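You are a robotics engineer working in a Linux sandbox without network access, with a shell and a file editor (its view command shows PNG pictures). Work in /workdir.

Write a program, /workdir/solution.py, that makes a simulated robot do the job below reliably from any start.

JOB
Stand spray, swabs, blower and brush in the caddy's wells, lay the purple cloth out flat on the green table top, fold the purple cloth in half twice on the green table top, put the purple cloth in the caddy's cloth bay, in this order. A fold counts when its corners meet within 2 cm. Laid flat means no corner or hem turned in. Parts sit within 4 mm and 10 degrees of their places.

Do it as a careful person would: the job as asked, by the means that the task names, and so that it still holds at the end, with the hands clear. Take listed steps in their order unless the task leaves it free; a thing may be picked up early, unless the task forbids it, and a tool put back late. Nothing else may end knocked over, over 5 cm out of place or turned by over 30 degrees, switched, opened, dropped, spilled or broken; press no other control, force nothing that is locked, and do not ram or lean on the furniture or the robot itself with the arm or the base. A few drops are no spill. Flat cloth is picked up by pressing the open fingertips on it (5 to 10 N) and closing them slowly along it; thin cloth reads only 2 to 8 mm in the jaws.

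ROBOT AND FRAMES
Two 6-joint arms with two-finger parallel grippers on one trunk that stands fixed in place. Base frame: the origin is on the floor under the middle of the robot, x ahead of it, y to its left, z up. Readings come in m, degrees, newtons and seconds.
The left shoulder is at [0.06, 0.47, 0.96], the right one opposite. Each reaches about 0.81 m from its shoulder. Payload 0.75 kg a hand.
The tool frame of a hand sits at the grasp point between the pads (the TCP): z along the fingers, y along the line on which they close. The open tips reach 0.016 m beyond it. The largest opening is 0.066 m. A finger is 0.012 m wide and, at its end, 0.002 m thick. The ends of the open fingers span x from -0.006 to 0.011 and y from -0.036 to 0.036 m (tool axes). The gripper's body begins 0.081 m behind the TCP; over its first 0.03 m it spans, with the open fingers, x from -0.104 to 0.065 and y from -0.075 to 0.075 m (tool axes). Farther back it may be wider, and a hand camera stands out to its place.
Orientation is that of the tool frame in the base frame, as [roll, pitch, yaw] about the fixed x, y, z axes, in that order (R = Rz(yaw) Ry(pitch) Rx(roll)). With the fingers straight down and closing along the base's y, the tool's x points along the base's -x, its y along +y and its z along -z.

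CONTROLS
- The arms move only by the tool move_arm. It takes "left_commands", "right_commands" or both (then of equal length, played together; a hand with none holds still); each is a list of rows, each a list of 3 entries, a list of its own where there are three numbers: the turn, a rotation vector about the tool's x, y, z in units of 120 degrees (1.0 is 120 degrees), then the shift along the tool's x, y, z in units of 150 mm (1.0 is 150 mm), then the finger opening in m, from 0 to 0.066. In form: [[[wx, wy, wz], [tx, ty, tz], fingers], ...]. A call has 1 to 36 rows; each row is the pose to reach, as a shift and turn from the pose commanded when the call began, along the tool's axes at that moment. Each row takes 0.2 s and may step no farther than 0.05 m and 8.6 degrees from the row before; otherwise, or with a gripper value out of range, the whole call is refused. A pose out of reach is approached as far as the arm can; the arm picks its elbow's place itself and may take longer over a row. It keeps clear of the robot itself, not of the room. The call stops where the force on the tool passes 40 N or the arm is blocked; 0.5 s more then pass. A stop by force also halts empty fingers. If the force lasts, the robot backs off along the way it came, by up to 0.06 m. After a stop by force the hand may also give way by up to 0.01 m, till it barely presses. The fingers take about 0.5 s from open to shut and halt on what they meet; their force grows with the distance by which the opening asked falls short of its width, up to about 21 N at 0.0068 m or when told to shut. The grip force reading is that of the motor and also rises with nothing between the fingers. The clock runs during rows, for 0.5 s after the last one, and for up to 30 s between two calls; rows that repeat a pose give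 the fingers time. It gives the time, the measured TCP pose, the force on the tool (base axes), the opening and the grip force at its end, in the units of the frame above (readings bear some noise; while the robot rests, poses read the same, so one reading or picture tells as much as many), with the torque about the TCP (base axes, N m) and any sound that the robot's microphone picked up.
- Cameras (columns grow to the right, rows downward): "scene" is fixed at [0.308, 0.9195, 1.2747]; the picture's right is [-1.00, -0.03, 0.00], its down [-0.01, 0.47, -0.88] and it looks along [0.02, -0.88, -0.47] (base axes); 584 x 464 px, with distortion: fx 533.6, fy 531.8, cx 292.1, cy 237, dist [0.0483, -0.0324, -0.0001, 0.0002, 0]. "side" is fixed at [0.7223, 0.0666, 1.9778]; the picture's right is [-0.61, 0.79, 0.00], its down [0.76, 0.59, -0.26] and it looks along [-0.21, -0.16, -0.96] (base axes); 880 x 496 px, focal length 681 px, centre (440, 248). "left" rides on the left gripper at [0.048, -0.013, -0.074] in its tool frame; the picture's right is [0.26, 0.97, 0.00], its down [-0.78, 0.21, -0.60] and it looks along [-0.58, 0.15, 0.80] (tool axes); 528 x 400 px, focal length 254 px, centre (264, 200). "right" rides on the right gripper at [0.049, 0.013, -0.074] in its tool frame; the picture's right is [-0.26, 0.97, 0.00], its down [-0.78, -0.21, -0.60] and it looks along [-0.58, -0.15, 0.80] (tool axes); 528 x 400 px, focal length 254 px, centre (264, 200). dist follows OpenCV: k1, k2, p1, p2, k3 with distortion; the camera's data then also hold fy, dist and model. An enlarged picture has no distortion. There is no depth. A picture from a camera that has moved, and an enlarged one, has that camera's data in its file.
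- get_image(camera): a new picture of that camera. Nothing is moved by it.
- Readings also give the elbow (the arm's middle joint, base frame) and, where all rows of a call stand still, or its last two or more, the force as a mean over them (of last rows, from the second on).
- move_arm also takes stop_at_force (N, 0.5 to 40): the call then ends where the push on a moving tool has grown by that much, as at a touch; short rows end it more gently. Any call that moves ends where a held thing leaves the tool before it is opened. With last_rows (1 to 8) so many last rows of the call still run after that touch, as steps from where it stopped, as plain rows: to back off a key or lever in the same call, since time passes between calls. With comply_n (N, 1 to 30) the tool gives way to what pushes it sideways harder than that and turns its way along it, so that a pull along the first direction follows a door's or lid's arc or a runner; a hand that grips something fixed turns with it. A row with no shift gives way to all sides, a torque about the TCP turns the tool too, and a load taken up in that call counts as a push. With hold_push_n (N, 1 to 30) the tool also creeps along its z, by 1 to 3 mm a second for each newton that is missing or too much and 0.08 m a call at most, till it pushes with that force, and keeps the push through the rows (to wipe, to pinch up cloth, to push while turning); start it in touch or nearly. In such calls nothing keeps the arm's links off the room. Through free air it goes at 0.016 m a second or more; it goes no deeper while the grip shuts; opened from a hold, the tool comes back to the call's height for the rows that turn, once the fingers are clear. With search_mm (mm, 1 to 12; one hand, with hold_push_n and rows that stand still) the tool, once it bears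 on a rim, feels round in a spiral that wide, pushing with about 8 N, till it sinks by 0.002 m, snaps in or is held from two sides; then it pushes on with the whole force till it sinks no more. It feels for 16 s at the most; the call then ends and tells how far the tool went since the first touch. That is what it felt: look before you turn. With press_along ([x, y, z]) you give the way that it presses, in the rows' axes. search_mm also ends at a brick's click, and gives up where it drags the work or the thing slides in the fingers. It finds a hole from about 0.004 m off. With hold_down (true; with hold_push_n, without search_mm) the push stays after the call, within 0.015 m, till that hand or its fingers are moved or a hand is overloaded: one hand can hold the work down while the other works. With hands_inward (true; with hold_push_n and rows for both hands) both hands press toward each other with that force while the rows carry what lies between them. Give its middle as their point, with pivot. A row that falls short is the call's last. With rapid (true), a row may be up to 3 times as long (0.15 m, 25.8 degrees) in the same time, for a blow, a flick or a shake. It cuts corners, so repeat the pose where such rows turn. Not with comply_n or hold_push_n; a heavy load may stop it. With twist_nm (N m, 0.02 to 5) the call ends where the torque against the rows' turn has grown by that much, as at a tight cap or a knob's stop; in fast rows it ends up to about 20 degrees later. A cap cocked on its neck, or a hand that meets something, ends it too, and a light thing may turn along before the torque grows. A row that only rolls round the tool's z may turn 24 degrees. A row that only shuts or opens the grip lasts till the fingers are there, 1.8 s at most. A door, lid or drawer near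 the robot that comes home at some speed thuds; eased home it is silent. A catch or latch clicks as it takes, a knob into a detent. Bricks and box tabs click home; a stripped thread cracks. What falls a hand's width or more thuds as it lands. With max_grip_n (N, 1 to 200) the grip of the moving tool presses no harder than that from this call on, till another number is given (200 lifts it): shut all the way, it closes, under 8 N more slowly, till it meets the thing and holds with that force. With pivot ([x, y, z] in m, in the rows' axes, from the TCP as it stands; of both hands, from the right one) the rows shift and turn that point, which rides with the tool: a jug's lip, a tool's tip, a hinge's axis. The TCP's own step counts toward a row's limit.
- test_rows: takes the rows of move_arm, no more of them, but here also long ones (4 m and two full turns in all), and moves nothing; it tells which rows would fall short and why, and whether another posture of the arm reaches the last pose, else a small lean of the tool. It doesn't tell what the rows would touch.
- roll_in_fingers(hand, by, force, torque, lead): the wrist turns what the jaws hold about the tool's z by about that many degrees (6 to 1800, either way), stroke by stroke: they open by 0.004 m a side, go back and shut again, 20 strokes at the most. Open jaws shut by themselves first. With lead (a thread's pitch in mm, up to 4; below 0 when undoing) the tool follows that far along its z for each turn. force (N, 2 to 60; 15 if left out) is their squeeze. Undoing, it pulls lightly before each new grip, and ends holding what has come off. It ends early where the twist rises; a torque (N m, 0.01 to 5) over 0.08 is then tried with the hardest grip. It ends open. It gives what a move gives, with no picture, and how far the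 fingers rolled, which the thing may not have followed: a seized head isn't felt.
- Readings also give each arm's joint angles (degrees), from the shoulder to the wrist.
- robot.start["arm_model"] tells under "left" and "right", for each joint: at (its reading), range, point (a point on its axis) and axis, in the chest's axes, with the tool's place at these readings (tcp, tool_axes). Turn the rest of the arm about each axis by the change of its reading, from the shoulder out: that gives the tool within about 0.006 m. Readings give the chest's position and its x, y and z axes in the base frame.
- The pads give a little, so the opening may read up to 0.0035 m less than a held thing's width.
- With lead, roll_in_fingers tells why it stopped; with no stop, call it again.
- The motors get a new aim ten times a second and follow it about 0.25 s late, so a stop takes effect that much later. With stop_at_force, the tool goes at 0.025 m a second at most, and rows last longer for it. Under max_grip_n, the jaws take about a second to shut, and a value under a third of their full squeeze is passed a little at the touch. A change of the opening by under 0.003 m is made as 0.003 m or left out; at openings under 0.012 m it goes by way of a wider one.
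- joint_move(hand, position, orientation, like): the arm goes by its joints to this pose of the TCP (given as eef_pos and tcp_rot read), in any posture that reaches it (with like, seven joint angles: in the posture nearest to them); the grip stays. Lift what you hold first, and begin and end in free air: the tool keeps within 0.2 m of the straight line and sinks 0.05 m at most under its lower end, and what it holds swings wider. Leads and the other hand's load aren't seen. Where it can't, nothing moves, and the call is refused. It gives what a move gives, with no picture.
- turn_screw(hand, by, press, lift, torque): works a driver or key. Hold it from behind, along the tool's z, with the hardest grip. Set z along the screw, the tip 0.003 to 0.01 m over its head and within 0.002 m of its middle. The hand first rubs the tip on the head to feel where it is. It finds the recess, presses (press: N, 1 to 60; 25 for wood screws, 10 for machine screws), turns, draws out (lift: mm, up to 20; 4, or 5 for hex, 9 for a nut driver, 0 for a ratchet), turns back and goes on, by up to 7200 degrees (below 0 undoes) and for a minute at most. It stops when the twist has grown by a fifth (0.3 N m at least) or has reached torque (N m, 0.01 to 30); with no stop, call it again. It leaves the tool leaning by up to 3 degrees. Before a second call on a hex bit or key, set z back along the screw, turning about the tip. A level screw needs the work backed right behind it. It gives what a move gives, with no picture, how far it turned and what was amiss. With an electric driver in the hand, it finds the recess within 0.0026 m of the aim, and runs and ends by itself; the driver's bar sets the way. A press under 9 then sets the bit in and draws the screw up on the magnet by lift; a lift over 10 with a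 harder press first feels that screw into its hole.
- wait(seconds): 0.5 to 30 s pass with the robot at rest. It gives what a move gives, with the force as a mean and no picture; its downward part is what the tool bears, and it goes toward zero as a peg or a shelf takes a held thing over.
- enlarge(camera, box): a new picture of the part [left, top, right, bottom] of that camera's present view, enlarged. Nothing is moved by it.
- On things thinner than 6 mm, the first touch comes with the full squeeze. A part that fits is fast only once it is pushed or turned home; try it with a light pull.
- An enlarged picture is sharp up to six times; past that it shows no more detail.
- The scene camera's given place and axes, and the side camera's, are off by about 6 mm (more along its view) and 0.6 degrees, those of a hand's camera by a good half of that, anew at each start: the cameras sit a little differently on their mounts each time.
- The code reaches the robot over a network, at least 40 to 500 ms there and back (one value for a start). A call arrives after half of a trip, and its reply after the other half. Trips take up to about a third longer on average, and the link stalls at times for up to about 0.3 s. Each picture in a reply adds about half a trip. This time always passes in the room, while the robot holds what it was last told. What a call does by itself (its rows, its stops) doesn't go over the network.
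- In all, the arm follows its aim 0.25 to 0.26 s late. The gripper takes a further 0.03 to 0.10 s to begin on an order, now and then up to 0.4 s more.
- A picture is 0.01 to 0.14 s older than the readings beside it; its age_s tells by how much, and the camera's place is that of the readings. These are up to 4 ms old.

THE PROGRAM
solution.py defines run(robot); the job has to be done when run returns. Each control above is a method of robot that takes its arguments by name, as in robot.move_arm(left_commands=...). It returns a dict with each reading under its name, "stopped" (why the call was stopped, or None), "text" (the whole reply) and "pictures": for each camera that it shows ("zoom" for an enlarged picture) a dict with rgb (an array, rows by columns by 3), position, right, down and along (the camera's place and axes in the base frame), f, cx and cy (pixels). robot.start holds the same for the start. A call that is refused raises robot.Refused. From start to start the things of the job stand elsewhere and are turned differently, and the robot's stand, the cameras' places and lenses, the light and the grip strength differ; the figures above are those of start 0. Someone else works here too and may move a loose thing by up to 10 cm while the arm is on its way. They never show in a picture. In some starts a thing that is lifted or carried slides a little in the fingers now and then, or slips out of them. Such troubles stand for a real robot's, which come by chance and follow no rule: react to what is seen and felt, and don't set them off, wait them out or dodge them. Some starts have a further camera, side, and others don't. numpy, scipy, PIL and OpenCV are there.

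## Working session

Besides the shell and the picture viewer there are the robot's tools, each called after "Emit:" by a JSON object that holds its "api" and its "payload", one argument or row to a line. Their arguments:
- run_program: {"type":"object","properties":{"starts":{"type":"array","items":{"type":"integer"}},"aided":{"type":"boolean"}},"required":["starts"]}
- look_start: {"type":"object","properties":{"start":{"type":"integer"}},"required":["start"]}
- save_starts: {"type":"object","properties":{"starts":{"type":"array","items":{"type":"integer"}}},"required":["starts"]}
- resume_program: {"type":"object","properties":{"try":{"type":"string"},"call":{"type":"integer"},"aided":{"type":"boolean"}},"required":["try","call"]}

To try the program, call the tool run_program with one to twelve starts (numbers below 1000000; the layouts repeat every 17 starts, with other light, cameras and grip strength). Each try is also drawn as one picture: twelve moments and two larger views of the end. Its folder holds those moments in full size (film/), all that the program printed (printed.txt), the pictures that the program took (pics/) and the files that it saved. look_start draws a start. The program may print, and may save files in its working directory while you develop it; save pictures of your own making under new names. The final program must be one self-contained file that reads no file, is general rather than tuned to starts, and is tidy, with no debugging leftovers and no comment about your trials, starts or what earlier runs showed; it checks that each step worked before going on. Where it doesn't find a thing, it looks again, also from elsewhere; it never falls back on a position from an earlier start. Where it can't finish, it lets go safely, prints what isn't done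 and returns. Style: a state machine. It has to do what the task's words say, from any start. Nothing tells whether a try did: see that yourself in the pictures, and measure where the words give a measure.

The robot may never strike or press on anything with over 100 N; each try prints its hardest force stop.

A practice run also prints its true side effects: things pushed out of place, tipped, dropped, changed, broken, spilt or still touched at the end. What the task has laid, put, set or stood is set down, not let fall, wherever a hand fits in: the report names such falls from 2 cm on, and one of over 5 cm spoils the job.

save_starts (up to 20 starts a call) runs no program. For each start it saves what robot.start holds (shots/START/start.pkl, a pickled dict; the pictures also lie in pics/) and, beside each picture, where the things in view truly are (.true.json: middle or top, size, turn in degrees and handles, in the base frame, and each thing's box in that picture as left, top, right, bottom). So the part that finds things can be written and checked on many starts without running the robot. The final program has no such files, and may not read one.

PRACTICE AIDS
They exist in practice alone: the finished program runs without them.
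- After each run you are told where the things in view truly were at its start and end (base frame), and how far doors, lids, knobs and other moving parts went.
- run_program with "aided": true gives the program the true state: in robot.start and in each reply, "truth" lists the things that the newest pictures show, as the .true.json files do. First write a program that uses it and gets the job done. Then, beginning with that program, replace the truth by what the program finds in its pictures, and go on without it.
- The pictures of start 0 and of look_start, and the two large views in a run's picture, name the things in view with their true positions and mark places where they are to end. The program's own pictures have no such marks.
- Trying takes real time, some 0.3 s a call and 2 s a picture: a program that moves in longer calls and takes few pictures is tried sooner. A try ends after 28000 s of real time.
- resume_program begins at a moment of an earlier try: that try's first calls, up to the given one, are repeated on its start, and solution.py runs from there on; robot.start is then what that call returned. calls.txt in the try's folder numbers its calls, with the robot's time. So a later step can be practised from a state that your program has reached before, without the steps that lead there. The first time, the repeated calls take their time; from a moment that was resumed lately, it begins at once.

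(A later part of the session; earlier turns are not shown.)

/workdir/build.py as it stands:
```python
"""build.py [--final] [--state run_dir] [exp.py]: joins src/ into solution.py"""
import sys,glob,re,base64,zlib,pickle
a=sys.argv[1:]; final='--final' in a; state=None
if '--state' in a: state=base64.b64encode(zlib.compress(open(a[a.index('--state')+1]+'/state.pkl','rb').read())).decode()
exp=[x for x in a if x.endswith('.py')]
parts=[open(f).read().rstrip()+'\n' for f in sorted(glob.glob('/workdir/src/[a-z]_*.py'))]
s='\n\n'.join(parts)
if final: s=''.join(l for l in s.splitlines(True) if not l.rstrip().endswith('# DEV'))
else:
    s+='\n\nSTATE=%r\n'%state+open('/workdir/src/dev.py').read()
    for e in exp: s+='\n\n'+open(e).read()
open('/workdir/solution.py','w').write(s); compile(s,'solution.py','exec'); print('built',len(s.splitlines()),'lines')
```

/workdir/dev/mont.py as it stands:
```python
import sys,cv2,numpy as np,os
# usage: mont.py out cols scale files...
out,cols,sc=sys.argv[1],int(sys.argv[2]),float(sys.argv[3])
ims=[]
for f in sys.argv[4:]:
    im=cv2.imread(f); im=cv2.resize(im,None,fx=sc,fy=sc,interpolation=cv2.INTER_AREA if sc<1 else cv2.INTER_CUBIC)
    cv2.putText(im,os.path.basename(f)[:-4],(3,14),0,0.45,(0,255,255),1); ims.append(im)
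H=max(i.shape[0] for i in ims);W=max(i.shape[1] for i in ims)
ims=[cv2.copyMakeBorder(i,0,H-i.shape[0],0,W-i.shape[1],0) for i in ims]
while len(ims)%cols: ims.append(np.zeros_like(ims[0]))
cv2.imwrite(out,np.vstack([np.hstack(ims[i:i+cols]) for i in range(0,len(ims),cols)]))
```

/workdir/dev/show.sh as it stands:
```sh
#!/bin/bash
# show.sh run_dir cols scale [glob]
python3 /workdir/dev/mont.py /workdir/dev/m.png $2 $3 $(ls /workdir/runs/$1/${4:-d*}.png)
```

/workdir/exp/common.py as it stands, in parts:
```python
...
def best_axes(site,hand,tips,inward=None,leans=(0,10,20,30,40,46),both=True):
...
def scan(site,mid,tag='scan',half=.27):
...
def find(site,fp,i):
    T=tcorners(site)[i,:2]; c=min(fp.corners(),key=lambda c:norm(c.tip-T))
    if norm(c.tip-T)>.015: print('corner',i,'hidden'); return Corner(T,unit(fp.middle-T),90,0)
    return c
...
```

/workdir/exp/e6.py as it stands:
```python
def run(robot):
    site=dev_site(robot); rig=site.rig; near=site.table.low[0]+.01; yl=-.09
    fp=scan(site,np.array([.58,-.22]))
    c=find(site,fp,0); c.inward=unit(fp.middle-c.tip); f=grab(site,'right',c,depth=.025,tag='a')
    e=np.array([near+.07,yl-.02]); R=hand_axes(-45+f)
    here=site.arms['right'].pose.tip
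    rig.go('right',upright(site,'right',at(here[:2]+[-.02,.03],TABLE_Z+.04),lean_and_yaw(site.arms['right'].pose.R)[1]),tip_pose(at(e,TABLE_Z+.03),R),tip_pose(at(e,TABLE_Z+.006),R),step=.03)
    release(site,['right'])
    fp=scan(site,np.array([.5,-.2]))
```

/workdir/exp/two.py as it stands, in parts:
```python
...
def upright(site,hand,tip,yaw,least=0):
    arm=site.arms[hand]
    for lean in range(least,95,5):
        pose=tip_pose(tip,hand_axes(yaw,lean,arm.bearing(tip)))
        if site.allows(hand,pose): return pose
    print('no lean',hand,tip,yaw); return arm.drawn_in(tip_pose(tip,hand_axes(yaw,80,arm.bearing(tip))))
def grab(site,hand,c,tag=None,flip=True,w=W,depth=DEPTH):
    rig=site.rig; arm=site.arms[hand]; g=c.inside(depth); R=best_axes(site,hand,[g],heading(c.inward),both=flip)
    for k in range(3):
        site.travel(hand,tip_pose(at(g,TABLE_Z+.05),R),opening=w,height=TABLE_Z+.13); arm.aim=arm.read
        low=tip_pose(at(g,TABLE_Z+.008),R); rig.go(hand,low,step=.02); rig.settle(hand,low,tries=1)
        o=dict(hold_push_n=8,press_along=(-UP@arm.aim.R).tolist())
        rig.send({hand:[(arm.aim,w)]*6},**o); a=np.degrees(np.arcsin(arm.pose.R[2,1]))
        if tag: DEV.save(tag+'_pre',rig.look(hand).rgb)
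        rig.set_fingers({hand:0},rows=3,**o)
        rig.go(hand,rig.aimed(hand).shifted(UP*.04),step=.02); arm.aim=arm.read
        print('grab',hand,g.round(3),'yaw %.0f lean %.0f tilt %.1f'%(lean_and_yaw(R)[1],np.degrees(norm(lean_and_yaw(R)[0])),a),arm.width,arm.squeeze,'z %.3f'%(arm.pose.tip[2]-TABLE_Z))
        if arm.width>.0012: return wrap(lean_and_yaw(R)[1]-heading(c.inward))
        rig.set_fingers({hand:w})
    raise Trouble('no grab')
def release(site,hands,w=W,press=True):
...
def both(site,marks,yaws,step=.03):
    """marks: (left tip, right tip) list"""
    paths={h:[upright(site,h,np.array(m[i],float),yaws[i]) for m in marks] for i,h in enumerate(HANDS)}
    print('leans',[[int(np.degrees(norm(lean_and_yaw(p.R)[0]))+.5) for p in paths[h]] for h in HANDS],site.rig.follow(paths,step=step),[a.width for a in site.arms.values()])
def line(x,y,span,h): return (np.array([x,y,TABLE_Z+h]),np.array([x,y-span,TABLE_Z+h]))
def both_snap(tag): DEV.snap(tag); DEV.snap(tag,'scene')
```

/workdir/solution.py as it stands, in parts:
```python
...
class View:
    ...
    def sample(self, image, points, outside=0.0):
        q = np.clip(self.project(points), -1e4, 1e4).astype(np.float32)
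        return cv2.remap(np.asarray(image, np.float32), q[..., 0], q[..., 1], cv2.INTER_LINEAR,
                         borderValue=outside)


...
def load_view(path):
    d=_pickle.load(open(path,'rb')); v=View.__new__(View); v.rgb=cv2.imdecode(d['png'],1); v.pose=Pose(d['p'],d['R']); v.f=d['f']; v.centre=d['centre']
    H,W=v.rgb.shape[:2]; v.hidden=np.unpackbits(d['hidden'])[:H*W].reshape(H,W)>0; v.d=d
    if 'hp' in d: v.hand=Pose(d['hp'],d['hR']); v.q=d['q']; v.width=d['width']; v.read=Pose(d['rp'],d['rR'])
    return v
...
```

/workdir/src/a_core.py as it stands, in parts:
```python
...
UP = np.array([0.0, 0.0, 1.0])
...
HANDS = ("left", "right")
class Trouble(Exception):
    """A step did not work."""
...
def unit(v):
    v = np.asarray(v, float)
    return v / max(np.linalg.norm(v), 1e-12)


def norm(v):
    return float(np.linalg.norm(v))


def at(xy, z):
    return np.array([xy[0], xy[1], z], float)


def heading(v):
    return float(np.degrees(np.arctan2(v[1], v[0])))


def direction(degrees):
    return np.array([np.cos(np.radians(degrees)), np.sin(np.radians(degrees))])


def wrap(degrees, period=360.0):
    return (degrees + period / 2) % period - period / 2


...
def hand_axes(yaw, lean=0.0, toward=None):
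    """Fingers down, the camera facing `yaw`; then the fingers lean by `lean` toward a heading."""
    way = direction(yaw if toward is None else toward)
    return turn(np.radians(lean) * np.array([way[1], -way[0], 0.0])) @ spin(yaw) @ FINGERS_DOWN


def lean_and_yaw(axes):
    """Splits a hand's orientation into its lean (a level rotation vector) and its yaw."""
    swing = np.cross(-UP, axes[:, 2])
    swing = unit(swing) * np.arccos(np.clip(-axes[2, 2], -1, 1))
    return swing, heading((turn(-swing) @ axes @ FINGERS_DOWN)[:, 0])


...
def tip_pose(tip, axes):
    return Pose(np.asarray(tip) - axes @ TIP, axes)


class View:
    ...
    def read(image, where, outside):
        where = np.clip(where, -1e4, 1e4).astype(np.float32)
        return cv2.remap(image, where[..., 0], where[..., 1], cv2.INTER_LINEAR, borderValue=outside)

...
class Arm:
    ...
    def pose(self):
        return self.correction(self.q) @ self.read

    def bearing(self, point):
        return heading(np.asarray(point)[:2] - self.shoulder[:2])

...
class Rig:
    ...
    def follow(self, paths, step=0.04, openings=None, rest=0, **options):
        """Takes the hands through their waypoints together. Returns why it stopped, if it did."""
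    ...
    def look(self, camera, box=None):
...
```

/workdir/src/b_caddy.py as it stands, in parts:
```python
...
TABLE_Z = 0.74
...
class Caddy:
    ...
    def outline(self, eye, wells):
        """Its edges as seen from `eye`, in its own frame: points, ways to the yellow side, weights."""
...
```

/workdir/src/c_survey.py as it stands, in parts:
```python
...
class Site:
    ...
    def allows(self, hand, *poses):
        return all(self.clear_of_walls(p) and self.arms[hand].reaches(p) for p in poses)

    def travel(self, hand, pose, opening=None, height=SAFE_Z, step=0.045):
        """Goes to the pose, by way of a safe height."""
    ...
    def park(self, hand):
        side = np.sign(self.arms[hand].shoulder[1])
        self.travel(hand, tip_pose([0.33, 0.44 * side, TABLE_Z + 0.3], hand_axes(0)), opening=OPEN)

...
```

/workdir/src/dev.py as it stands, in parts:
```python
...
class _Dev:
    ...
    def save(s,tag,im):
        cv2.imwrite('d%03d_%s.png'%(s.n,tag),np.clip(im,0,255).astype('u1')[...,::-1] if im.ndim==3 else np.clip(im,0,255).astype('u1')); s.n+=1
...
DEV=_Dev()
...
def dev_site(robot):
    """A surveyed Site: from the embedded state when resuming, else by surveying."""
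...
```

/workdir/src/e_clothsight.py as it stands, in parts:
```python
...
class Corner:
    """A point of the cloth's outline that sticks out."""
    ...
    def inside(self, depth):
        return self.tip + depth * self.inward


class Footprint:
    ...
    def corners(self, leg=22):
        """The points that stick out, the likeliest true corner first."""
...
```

Emit:
{"api": "resume_program", "payload": {
  "try": "007_start3",
  "call": 39,
  "aided": true
}}

```text
start 3: the program crashed; ended at 63 s after 7 calls; force stops 0; side effects: none; picture: runs/014_start3/film.png
truly, at the start (base frame, m): blue spray bottle middle [0.345, 0.308, 0.79], turned 56.0 degrees; white swab pot middle [0.314, 0.147, 0.777], turned -174.0 degrees; red dust blower middle [0.334, 0.236, 0.794], turned -68.0 degrees; dusting brush middle [0.306, 0.041, 0.793], turned -149.0 degrees; purple cloth middle [0.588, -0.215, 0.753], its own corners [[0.579, -0.1, 0.75], [0.541, -0.179, 0.741], [0.562, -0.341, 0.741], [0.681, -0.206, 0.741]], 24% lying open; green table top top [0.536, -0.108, 0.74], turned 90.0 degrees; caddy's cloth bay top [0.5, 0.126, 0.744], turned -90.0 degrees; yellow cleaning caddy middle [0.5, 0.19, 0.753], turned -90.0 degrees
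truly, at the end (base frame, m): blue spray bottle middle [0.345, 0.308, 0.79], turned 56.0 degrees; white swab pot middle [0.314, 0.147, 0.777], turned -174.0 degrees; red dust blower middle [0.334, 0.236, 0.794], turned -68.0 degrees; dusting brush middle [0.306, 0.041, 0.793], turned -149.0 degrees; purple cloth middle [0.588, -0.215, 0.753], its own corners [[0.579, -0.1, 0.75], [0.541, -0.179, 0.741], [0.562, -0.341, 0.741], [0.681, -0.206, 0.741]], 24% lying open; green table top top [0.536, -0.108, 0.74], turned 90.0 degrees; caddy's cloth bay top [0.5, 0.126, 0.744], turned -90.0 degrees; yellow cleaning caddy middle [0.5, 0.19, 0.753], turned -90.0 degrees
scan area 0.25 True open 0.24 [[0.576, -0.098, 0.75], [0.538, -0.177, 0.741], [0.559, -0.339, 0.741], [0.678, -0.204, 0.741]]
     2 [ 0.565 -0.336] q0.87 a87 b1.9 c0.2 r1.6 u0.013 d6.3
     None [ 0.699 -0.219] q0.12 a101 b3.3 c0.8 r6.2 u0.028 d25.7
     0 [ 0.583 -0.094] q0.01 a58 b2.3 c1.1 r3.2 u0.069 d7.1
Traceback (most recent call last):
  File "solution.py", line 1044, in run
    c=find(site,fp,0); c.inward=unit(fp.middle-c.tip); f=grab(site,'right',c,depth=.025,tag='a')
                                                         ~~~~^^^^^^^^^^^^^^^^^^^^^^^^^^^^^^^^^^^
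  File "solution.py", line 1010, in grab
    rig=site.rig; arm=site.arms[hand]; g=c.inside(depth); R=best_axes(site,hand,[g],heading(c.inward),both=flip)
                                                            ~~~~~~~~~^^^^^^^^^^^^^^^^^^^^^^^^^^^^^^^^^^^^^^^^^^^
  File "solution.py", line 952, in best_axes
    raise Trouble('no axes')
<run_path>.Trouble: no axes
```

```bash
cd /workdir && dev/show.sh 014_start3 3 1.0; tail -1 runs/014_start3/calls.txt
```

```text
46 63.0 s wait
```

View /workdir/dev/m.png

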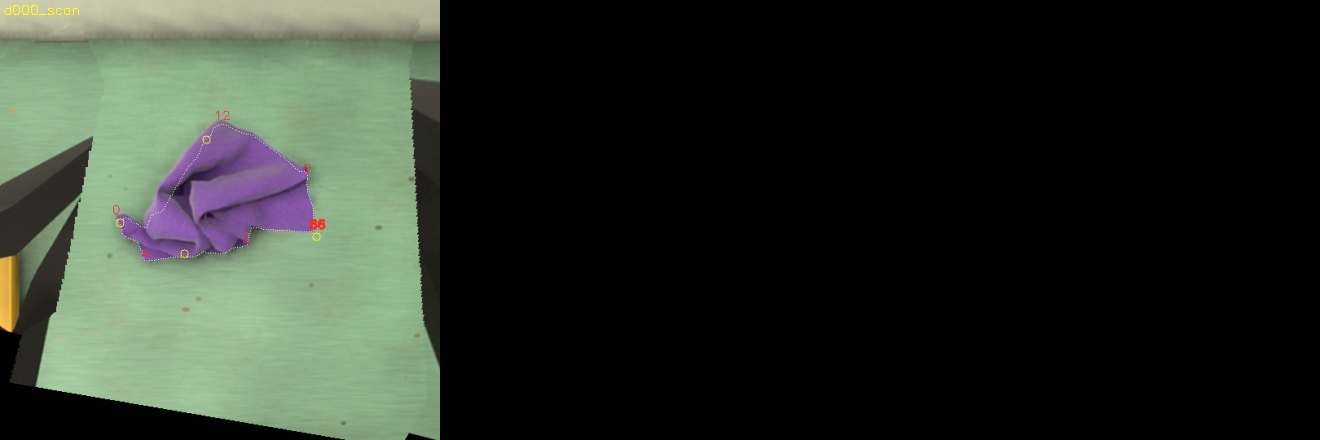

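```bash
cd /workdir && python3 - <<'E'
s=open('exp/two.py').read()
s=s.replace('''def grab(site,hand,c,tag=None,flip=True,w=W,depth=DEPTH):
    rig=site.rig; arm=site.arms[hand]; g=c.inside(depth); R=best_axes(site,hand,[g],heading(c.inward),both=flip)
''','''def plan(site,hand,c,w=W,want=0,flip=True,m=.005):
    b=heading(c.inward); u,v=direction(b-45),direction(b+45); opts=[]
    for d in range(-180,180,15):
        dev=abs(wrap(d-want,180 if flip else 360)); x,y=direction(b+d),direction(b+d+90)
        g=c.tip+sum(a*(m+(w/2+.002)*abs(y@a)+.006*abs(x@a)) for a in (u,v))
        for lean in (0,10,-10,20,-20,30,-30,38,-38): opts.append(((dev/30)**2+(lean/25)**2+.3*(abs(wrap(b+d-site.arms[hand].bearing(g)))/120)**2,g,hand_axes(b+d,lean)))
    for cost,g,R in sorted(opts,key=lambda o:o[0]):
        if site.allows(hand,tip_pose(at(g,TABLE_Z-.012),R),tip_pose(at(g,TABLE_Z+.05),R)): return g,R
    raise Trouble('no plan')
def grab(site,hand,c,tag=None,w=W,**k):
    rig=site.rig; arm=site.arms[hand]; g,R=plan(site,hand,c,w,**k)
''')
open('exp/two.py','w').write(s)
s=open('exp/e6.py').read().replace("c.inward=unit(fp.middle-c.tip); f=grab(site,'right',c,depth=.025,tag='a')","f=grab(site,'right',c,tag='a')")
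open('exp/e6.py','w').write(s)
E
python3 build.py --state runs/007_start3 exp/common.py exp/two.py exp/e6.py
```

```text
built 1058 lines
```

Emit:
{"api": "resume_program", "payload": {
  "try": "007_start3",
  "call": 39,
  "aided": true
}}

```text
start 3: the program ran to its end; ended at 92 s after 24 calls; force stops 0; side effects: none; picture: runs/015_start3/film.png
truly, at the start (base frame, m): blue spray bottle middle [0.345, 0.308, 0.79], turned 56.0 degrees; white swab pot middle [0.314, 0.147, 0.777], turned -174.0 degrees; red dust blower middle [0.334, 0.236, 0.794], turned -68.0 degrees; dusting brush middle [0.306, 0.041, 0.793], turned -149.0 degrees; purple cloth middle [0.588, -0.215, 0.753], its own corners [[0.579, -0.1, 0.75], [0.541, -0.179, 0.741], [0.562, -0.341, 0.741], [0.681, -0.206, 0.741]], 24% lying open; green table top top [0.536, -0.108, 0.74], turned 90.0 degrees; caddy's cloth bay top [0.5, 0.126, 0.744], turned -90.0 degrees; yellow cleaning caddy middle [0.5, 0.19, 0.753], turned -90.0 degrees
truly, at the end (base frame, m): blue spray bottle middle [0.345, 0.308, 0.79], turned 56.0 degrees; white swab pot middle [0.314, 0.147, 0.777], turned -174.0 degrees; red dust blower middle [0.334, 0.236, 0.794], turned -68.0 degrees; dusting brush middle [0.306, 0.041, 0.793], turned -149.0 degrees; purple cloth middle [0.507, -0.18, 0.75], its own corners [[0.358, -0.08, 0.745], [0.469, -0.144, 0.741], [0.572, -0.328, 0.741], [0.602, -0.14, 0.741]], 34% lying open; green table top top [0.536, -0.108, 0.74], turned 90.0 degrees; caddy's cloth bay top [0.5, 0.126, 0.744], turned -90.0 degrees; yellow cleaning caddy middle [0.5, 0.19, 0.753], turned -90.0 degrees
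scan area 0.25 True open 0.24 [[0.576, -0.098, 0.75], [0.538, -0.177, 0.741], [0.559, -0.339, 0.741], [0.678, -0.204, 0.741]]
     2 [ 0.565 -0.335] q0.90 a88 b1.9 c0.2 r1.5 u0.013 d6.5
     0 [ 0.584 -0.094] q0.00 a52 b3.3 c0.9 r3.3 u0.070 d8.2
grab right [ 0.56 -0.12] yaw 47 lean 10 tilt -0.1 0.0021 30.9 z 0.012
scan area 0.36 True open 0.34 [[0.355, -0.077, 0.745], [0.466, -0.141, 0.741], [0.569, -0.326, 0.741], [0.599, -0.138, 0.741]]
     2 [ 0.573 -0.323] q0.78 a85 b2.6 c0.2 r1.9 u0.010 d4.9
     None [ 0.629 -0.137] q0.46 a95 b1.2 c0.3 r4.4 u0.023 d29.7
```

```bash
cd /workdir && dev/show.sh 015_start3 3 1.0; tail -1 runs/015_start3/calls.txt
```

```text
63 91.5 s wait
```

View /workdir/dev/m.png

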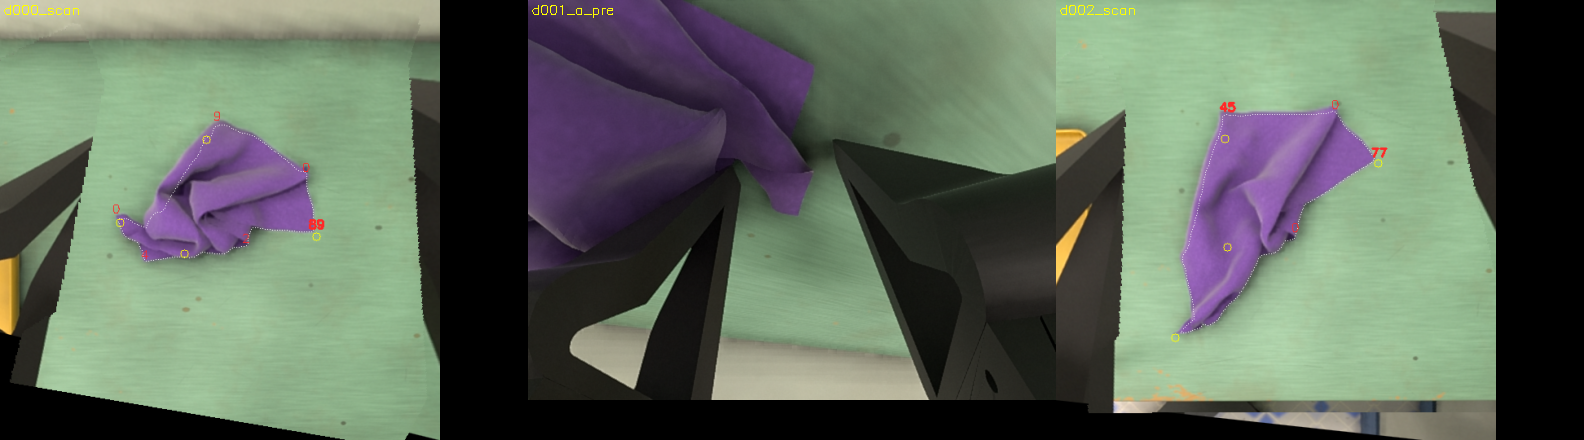

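```bash
cd /workdir && cat > exp/e7.py <<'E'
def run(robot):
    site=dev_site(robot); rig=site.rig; near=site.table.low[0]+.01; yl=-.08
    fp=scan(site,np.array([.5,-.2]))
    A=Corner(fp.outline[fp.outline[:,0].argmin()],direction(-40),90,0); D=min(fp.corners(),key=lambda c:norm(c.tip-[.63,-.137]))
    site.travel('right',tip_pose([.45,-.35,1.0],hand_axes(0)))
    fl=grab(site,'left',A,tag='l',flip=False); fr=grab(site,'right',D,tag='r')
    L,R=[site.arms[h].pose.tip for h in HANDS]; yaws=[lean_and_yaw(site.arms[h].pose.R)[1] for h in HANDS]
    span=.22; print(L,R,norm(L-R),yaws)
    rot=wrap(-90-heading(R-L)); 
    both(site,[(L+UP*.12,L+UP*.12+span*unit(R-L))],yaws)
    both(site,[(at([near+.08,yl],TABLE_Z+.25),at([near+.08,yl]+span*direction(-90-rot/2),TABLE_Z+.25))],[y+rot/2 for y in yaws])
    yaws=[y+rot for y in yaws]; x=near+.04
    both(site,[line(x,yl,span,.34)],yaws); both_snap('hang'); [DEV.save(h,rig.look(h).rgb) for h in HANDS]
    both(site,[line(x,yl,span,.3),line(x+.1,yl,span,.19),line(x+.19,yl,span,.09),line(x+.24,yl,span,.03)],yaws); both_snap('laid')
    release(site,HANDS,press=False); site.park('left')
    fp=scan(site,np.array([.47,-.2]))
E
python3 build.py --state runs/007_start3 exp/common.py exp/two.py exp/e7.py
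```

```text
built 1065 lines
```

Emit:
{"api": "resume_program", "payload": {
  "try": "015_start3",
  "call": 63,
  "aided": true
}}

```text
start 3: the program ran to its end; ended at 187 s after 51 calls; force stops 0; side effects: none; picture: runs/016_start3/film.png
truly, at the start (base frame, m): blue spray bottle middle [0.345, 0.308, 0.79], turned 56.0 degrees; white swab pot middle [0.314, 0.147, 0.777], turned -174.0 degrees; red dust blower middle [0.334, 0.236, 0.794], turned -68.0 degrees; dusting brush middle [0.306, 0.041, 0.793], turned -149.0 degrees; purple cloth middle [0.588, -0.215, 0.753], its own corners [[0.579, -0.1, 0.75], [0.541, -0.179, 0.741], [0.562, -0.341, 0.741], [0.681, -0.206, 0.741]], 24% lying open; green table top top [0.536, -0.108, 0.74], turned 90.0 degrees; caddy's cloth bay top [0.5, 0.126, 0.744], turned -90.0 degrees; yellow cleaning caddy middle [0.5, 0.19, 0.753], turned -90.0 degrees
truly, at the end (base frame, m): blue spray bottle middle [0.345, 0.308, 0.79], turned 56.0 degrees; white swab pot middle [0.314, 0.147, 0.777], turned -174.0 degrees; red dust blower middle [0.334, 0.236, 0.794], turned -68.0 degrees; dusting brush middle [0.306, 0.041, 0.793], turned -149.0 degrees; purple cloth middle [0.496, -0.221, 0.747], its own corners [[0.602, -0.061, 0.741], [0.343, -0.119, 0.741], [0.395, -0.355, 0.741], [0.553, -0.313, 0.741]], 60% lying open; green table top top [0.536, -0.108, 0.74], turned 90.0 degrees; caddy's cloth bay top [0.5, 0.126, 0.744], turned -90.0 degrees; yellow cleaning caddy middle [0.5, 0.19, 0.753], turned -90.0 degrees
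scan area 0.36 True open 0.34 [[0.355, -0.077, 0.745], [0.466, -0.141, 0.741], [0.569, -0.326, 0.741], [0.599, -0.138, 0.741]]
     2 [ 0.573 -0.323] q0.87 a87 b2.3 c0.2 r1.6 u0.011 d4.6
     None [ 0.628 -0.136] q0.43 a97 b0.8 c0.3 r4.4 u0.023 d29.1
grab left [ 0.387 -0.107] yaw -40 lean 30 tilt -0.2 0.0021 31.3 z 0.016
grab right [ 0.601 -0.158] yaw 38 lean 20 tilt -0.0 0.0 23.5 z 0.013
grab right [ 0.601 -0.158] yaw 38 lean 20 tilt -0.3 0.0046 4.0 z 0.015
[ 0.3861 -0.1009  0.7624] [ 0.5964 -0.1593  0.7548] 0.218300806351248 [-39.47699816439789, 38.040129553177586]
leans [[20], [10]] None [0.0021, 0.0046]
leans [[25], [0]] None [0.0021, 0.0023]
leans [[30], [0]] None [0.0021, 0.0023]
  snap 4 hang [[0.348, -0.06, 1.09], [0.309, -0.135, 0.815], [0.319, -0.342, 0.884], [0.318, -0.302, 1.061]] 0.15 1.096 {}
  snap 5 hang [[0.348, -0.06, 1.09], [0.317, -0.136, 0.815], [0.326, -0.348, 0.884], [0.318, -0.302, 1.061]] 0.14 1.096 {}
leans [[25, 25, 35, 60], [0, 0, 0, 0]] None [0.0021, 0.0023]
  snap 8 laid [[0.579, -0.061, 0.804], [0.343, -0.119, 0.741], [0.395, -0.355, 0.741], [0.558, -0.303, 0.762]] 0.57 0.804 {}
  snap 9 laid [[0.579, -0.061, 0.803], [0.343, -0.119, 0.741], [0.395, -0.355, 0.741], [0.558, -0.303, 0.762]] 0.57 0.803 {}
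scan area 0.65 True open 0.6 [[0.599, -0.059, 0.741], [0.34, -0.116, 0.741], [0.392, -0.352, 0.741], [0.55, -0.311, 0.741]]
     1 [ 0.346 -0.115] q0.26 a106 b1.0 c0.2 r3.6 u0.015 d5.5
     None [ 0.399 -0.363] q0.12 a93 b2.3 c0.1 r8.0 u0.027 d12.5
     0 [ 0.595 -0.063] q0.00 a65 b0.9 c1.1 r9.5 u0.158 d6.1
```

```bash
cd /workdir && dev/show.sh 016_start3 4 0.8; tail -1 runs/016_start3/calls.txt
```

```text
114 187.2 s wait
```

View /workdir/dev/m.png

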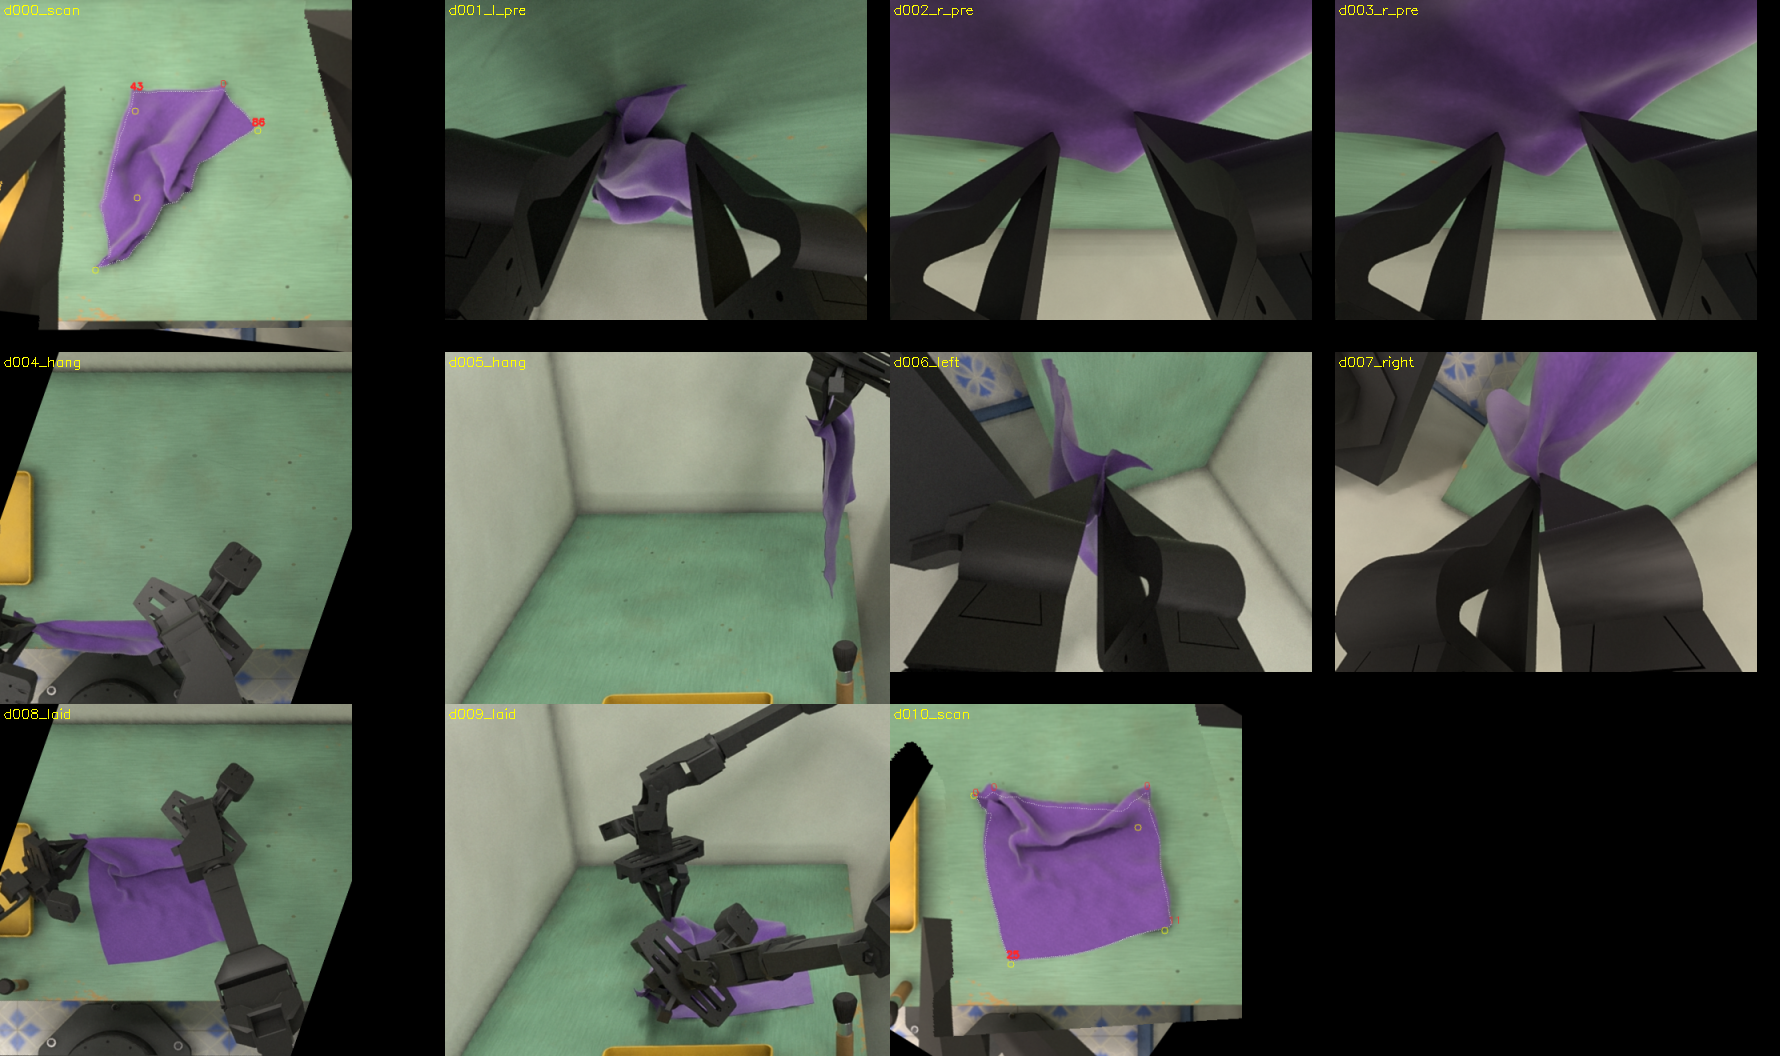

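```bash
cd /workdir && ls runs/016_start3/v*; cat > dev/lib.py <<'E'
import sys,glob
exec(open('/workdir/solution.py').read())
E
python3 - <<'E'
exec(open('/workdir/dev/lib.py').read())
vs=[load_view(f) for f in sorted(glob.glob('/workdir/runs/016_start3/v*scan.pkl'))[-3:]]
print([v.rgb.shape for v in vs],[v.f for v in vs],[v.pose.p for v in vs])
g=np.linspace(.18,-.18,640); c=[.47,-.21]
ims=[v.sample(v.rgb,np.stack(np.broadcast_arrays(c[0]+g[:,None],c[1]+g[None],.742),-1)) for v in vs]
im=np.hstack(ims); cv2.imwrite('/workdir/dev/m.png',np.clip((im-40)*1.6,0,255).astype('u1')[...,::-1])
E
```

```text
runs/016_start3/v001_scan.pkl
runs/016_start3/v002_scan.pkl
runs/016_start3/v003_scan.pkl
runs/016_start3/v004_scan.pkl
runs/016_start3/v005_scan.pkl
runs/016_start3/v006_scan.pkl
[(400, 528, 3), (400, 528, 3), (400, 528, 3)] [369.6, 390.0, 392.3] [array([ 0.2886, -0.2052,  1.2438]), array([ 0.4831, -0.3285,  1.2502]), array([ 0.4936, -0.0891,  1.2539])]
```

View /workdir/dev/m.png

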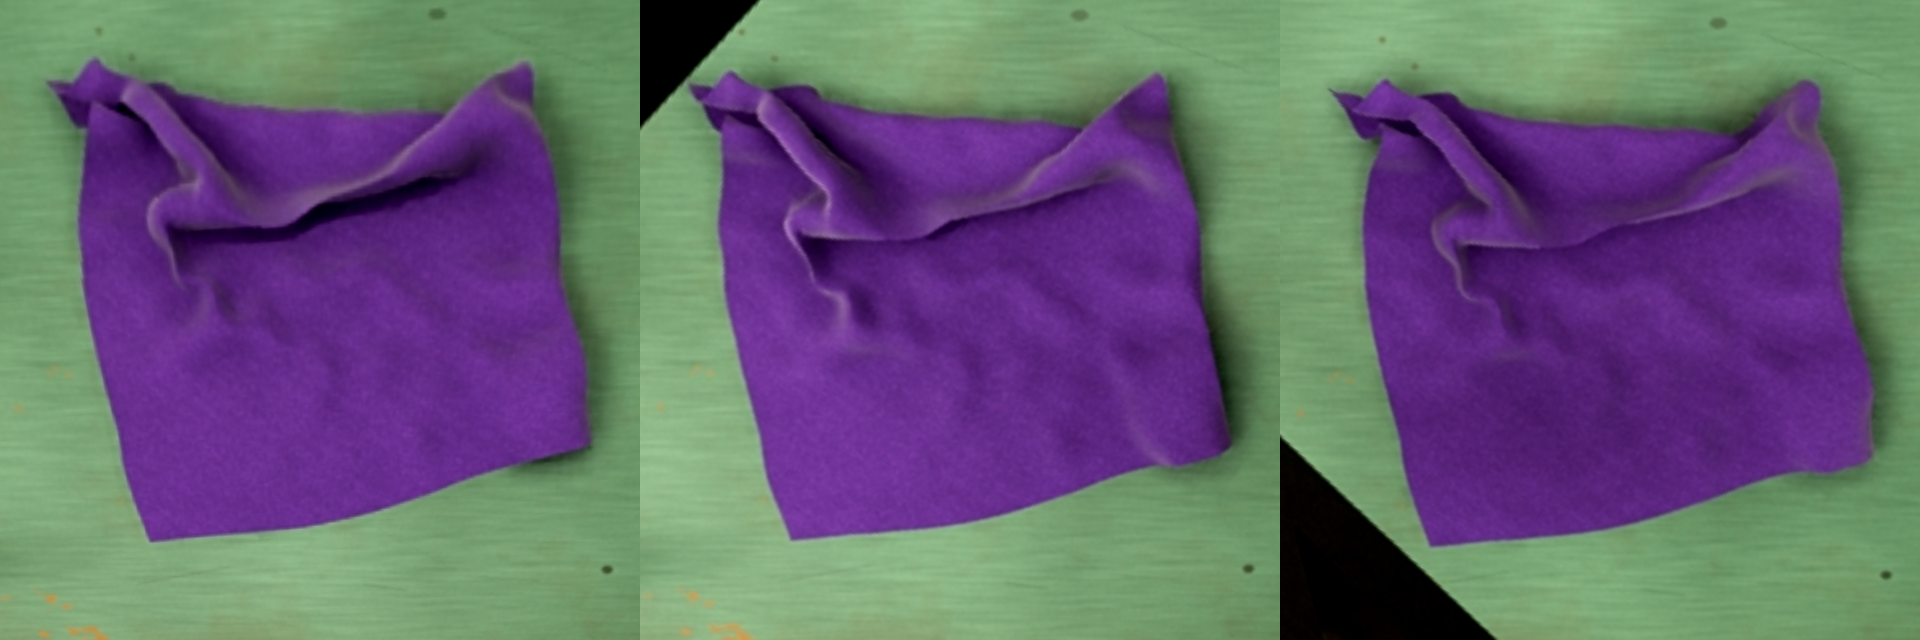

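```bash
cd /workdir && python3 - <<'E'
s=open('exp/two.py').read()
s=s.replace("g,R=plan(site,hand,c,w,**k)","g,R=k['pose'] if 'pose' in k else plan(site,hand,c,w,**k)")
s=s.replace("return wrap(lean_and_yaw(R)[1]-heading(c.inward))","return wrap(lean_and_yaw(R)[1]-heading(c.inward)) if c else 0")
open('exp/two.py','w').write(s)
E
cat > exp/e8.py <<'E'
def run(robot):
    site=dev_site(robot); rig=site.rig; near=site.table.low[0]+.01; yl=-.06
    fp=scan(site,np.array([.47,-.2])); A=find(site,fp,1)
    i=np.linalg.norm(fp.outline-A.tip,axis=1).argmin(); o=np.roll(fp.outline,-i,0); t=unit(o[205]-o[165]); n=np.array([-t[1],t[0]]); Q=o[190]+.012*n
    site.travel('right',tip_pose([.45,-.35,1.0],hand_axes(0)))
    grab(site,'right',None,tag='r',pose=(Q,hand_axes(heading(n))))
    R=site.arms['right'].pose.tip; rig.go('right',tip_pose(R+at(-.015*t,0),hand_axes(heading(n),20,heading(-t))))
    A.tip=A.tip+.01*t
    grab(site,'left',A,tag='l',flip=False)
    L,R=[site.arms[h].pose.tip for h in HANDS]; print(L,R,norm(L-R)); span=.135
    def P(x,y,h): return {'left':upright(site,'left',np.array([x,y,TABLE_Z+h]),-35,25),'right':tip_pose([x,y-span,TABLE_Z+h],hand_axes(10,20,90))}
    def go(*m): ps=[P(*k) for k in m]; print(rig.follow({h:[p[h] for p in ps] for h in HANDS},step=.03),[a.width for a in site.arms.values()])
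    go((.4,-.12,.1),(.47,-.1,.25),(.55,-.1,.34),(.58,-.1,.34)); both_snap('hang')
    go((.58,-.1,.3),(.49,-.12,.2),(.41,-.14,.12)); both_snap('mid'); go((.36,-.09,.05),(.33,-.05,.012)); both_snap('laid')
    release(site,HANDS,press=False); site.park('left')
    fp=scan(site,np.array([.47,-.2]))
E
python3 build.py --state runs/007_start3 exp/common.py exp/two.py exp/e8.py
```

```text
built 1065 lines
```

Emit:
{"api": "resume_program", "payload": {
  "try": "016_start3",
  "call": 114,
  "aided": true
}}

```text
start 3: the program ran to its end; ended at 281 s after 46 calls; force stops 0; side effects: none; picture: runs/017_start3/film.png
truly, at the start (base frame, m): blue spray bottle middle [0.345, 0.308, 0.79], turned 56.0 degrees; white swab pot middle [0.314, 0.147, 0.777], turned -174.0 degrees; red dust blower middle [0.334, 0.236, 0.794], turned -68.0 degrees; dusting brush middle [0.306, 0.041, 0.793], turned -149.0 degrees; purple cloth middle [0.588, -0.215, 0.753], its own corners [[0.579, -0.1, 0.75], [0.541, -0.179, 0.741], [0.562, -0.341, 0.741], [0.681, -0.206, 0.741]], 24% lying open; green table top top [0.536, -0.108, 0.74], turned 90.0 degrees; caddy's cloth bay top [0.5, 0.126, 0.744], turned -90.0 degrees; yellow cleaning caddy middle [0.5, 0.19, 0.753], turned -90.0 degrees
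truly, at the end (base frame, m): blue spray bottle middle [0.345, 0.308, 0.79], turned 56.0 degrees; white swab pot middle [0.314, 0.147, 0.777], turned -174.0 degrees; red dust blower middle [0.334, 0.236, 0.794], turned -68.0 degrees; dusting brush middle [0.306, 0.041, 0.793], turned -149.0 degrees; purple cloth middle [0.442, -0.162, 0.749], its own corners [[0.484, -0.026, 0.741], [0.315, -0.084, 0.741], [0.331, -0.191, 0.741], [0.571, -0.273, 0.743]], 64% lying open; green table top top [0.536, -0.108, 0.74], turned 90.0 degrees; caddy's cloth bay top [0.5, 0.126, 0.744], turned -90.0 degrees; yellow cleaning caddy middle [0.5, 0.19, 0.753], turned -90.0 degrees
scan area 0.65 True open 0.6 [[0.599, -0.059, 0.741], [0.34, -0.116, 0.741], [0.392, -0.352, 0.741], [0.55, -0.311, 0.741]]
     1 [ 0.346 -0.116] q0.27 a106 b0.9 c0.2 r3.5 u0.012 d5.3
     None [ 0.398 -0.363] q0.14 a95 b2.3 c0.2 r7.6 u0.024 d12.5
     0 [ 0.596 -0.063] q0.00 a65 b0.1 c1.2 r8.8 u0.164 d5.7
grab right [ 0.394 -0.296] yaw 19 lean 0 tilt -0.3 0.0017 30.7 z 0.029
grab left [ 0.38  -0.134] yaw -61 lean 30 tilt -0.3 0.0017 31.2 z 0.012
[ 0.3786 -0.126   0.7518] [ 0.3881 -0.2836  0.7766] 0.1597829047675704
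None [0.0017, 0.0017]
  snap 3 hang [[0.578, -0.045, 0.852], [0.581, -0.118, 1.053], [0.512, -0.212, 0.997], [0.566, -0.31, 0.814]] 0.17 1.105 {}
  snap 4 hang [[0.567, -0.044, 0.854], [0.58, -0.118, 1.053], [0.512, -0.214, 0.996], [0.576, -0.308, 0.815]] 0.17 1.105 {}
None [0.0017, 0.0015]
  snap 5 mid [[0.482, -0.086, 0.741], [0.392, -0.143, 0.839], [0.386, -0.288, 0.76], [0.611, -0.27, 0.741]] 0.43 0.887 {}
  snap 6 mid [[0.482, -0.086, 0.741], [0.392, -0.143, 0.839], [0.38, -0.286, 0.763], [0.611, -0.27, 0.741]] 0.43 0.887 {}
None [0.0017, 0.0015]
  snap 7 laid [[0.484, -0.026, 0.741], [0.32, -0.079, 0.741], [0.331, -0.195, 0.741], [0.572, -0.274, 0.743]] 0.62 0.781 {}
  snap 8 laid [[0.484, -0.026, 0.741], [0.319, -0.079, 0.741], [0.331, -0.195, 0.741], [0.572, -0.274, 0.743]] 0.62 0.781 {}
scan area 0.70 True open 0.64 [[0.482, -0.023, 0.741], [0.312, -0.081, 0.741], [0.328, -0.188, 0.741], [0.568, -0.271, 0.743]]
     None [ 0.312 -0.232] q0.21 a95 b1.2 c0.4 r4.7 u0.097 d47.0
     None [ 0.319 -0.031] q0.18 a100 b1.4 c0.9 r0.0 u0.119 d50.7
     None [ 0.548 -0.294] q0.12 a101 b2.2 c0.3 r4.6 u0.115 d30.9
```

```bash
cd /workdir && dev/show.sh 017_start3 4 0.8; tail -1 runs/017_start3/calls.txt
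```

```text
160 280.5 s wait
```

View /workdir/dev/m.png

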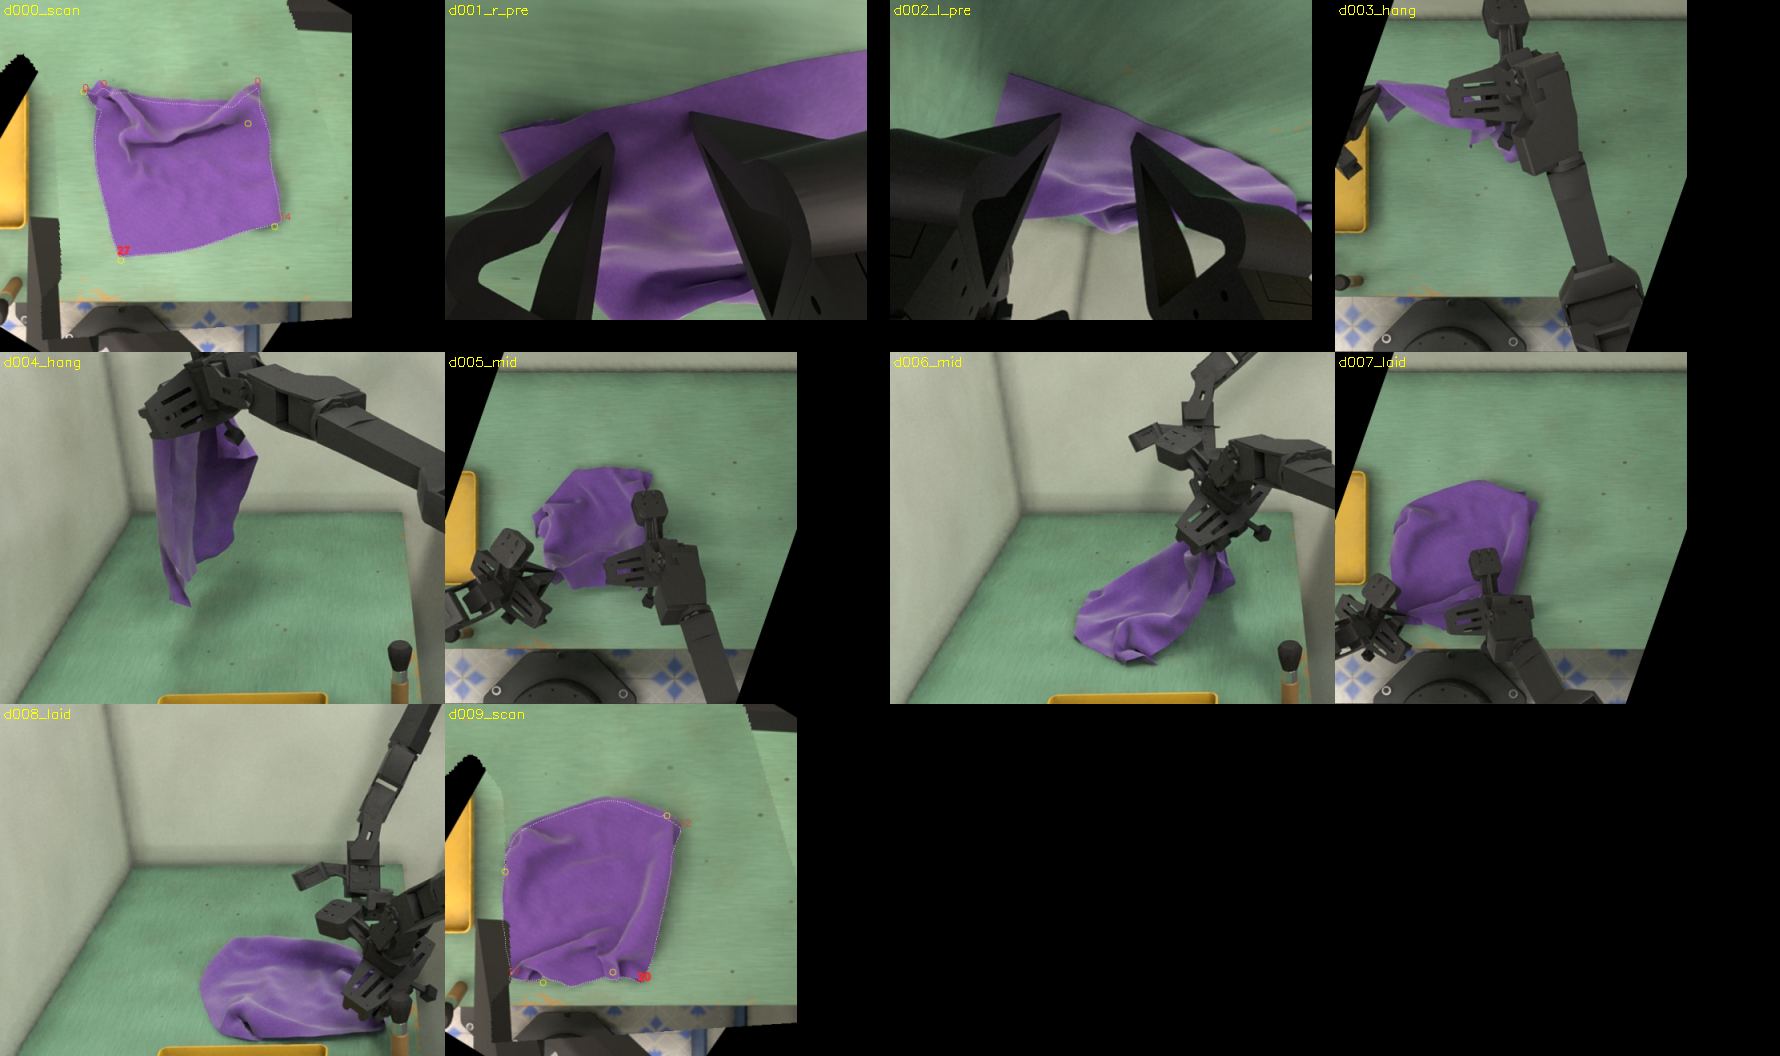

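```bash
cd /workdir
cat >> exp/two.py <<'E'
def pair(site,A,B,wl,wr,w=W,tag=''):
    rig=site.rig
    site.travel('right',tip_pose([.45,-.38,1.0],hand_axes(0)))
    grab(site,'left',A,tag='l'+tag,want=wl,flip=False,w=w); grab(site,'right',B,tag='r'+tag,want=wr,w=w)
    L,R=[site.arms[h].pose.tip for h in HANDS]; yaws=[lean_and_yaw(site.arms[h].pose.R)[1] for h in HANDS]
    rot=wrap(-90-heading(R-L)); print('pair',L,R,norm(L-R),yaws,rot)
    return L,R,[y+rot for y in yaws]
E
cat > exp/e9.py <<'E'
def run(robot):
    site=dev_site(robot); rig=site.rig; near=site.table.low[0]+.01; yl=-.06
    fp=scan(site,np.array([.47,-.2])); cs=fp.corners()
    A=min(cs,key=lambda c:norm(c.tip-[.319,-.031])); B=min(cs,key=lambda c:norm(c.tip-[.312,-.232]))
    L,R,yaws=pair(site,A,B,-20,20); span=norm(L-R)+.01; x=near+.02
    both(site,[line(x+.03,yl,span,.15),line(x+.03,yl,span,.3),line(x,yl,span,.36)],yaws); both_snap('hang')
    both(site,[line(x,yl,span,.31),line(x+.1,yl,span,.2),line(x+.19,yl,span,.1),line(x+.28,yl,span,.04)],yaws); both_snap('laid')
    release(site,HANDS,press=False); site.park('left')
    fp=scan(site,np.array([.47,-.2]))
E
python3 build.py --state runs/007_start3 exp/common.py exp/two.py exp/e9.py
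```

```text
built 1065 lines
```

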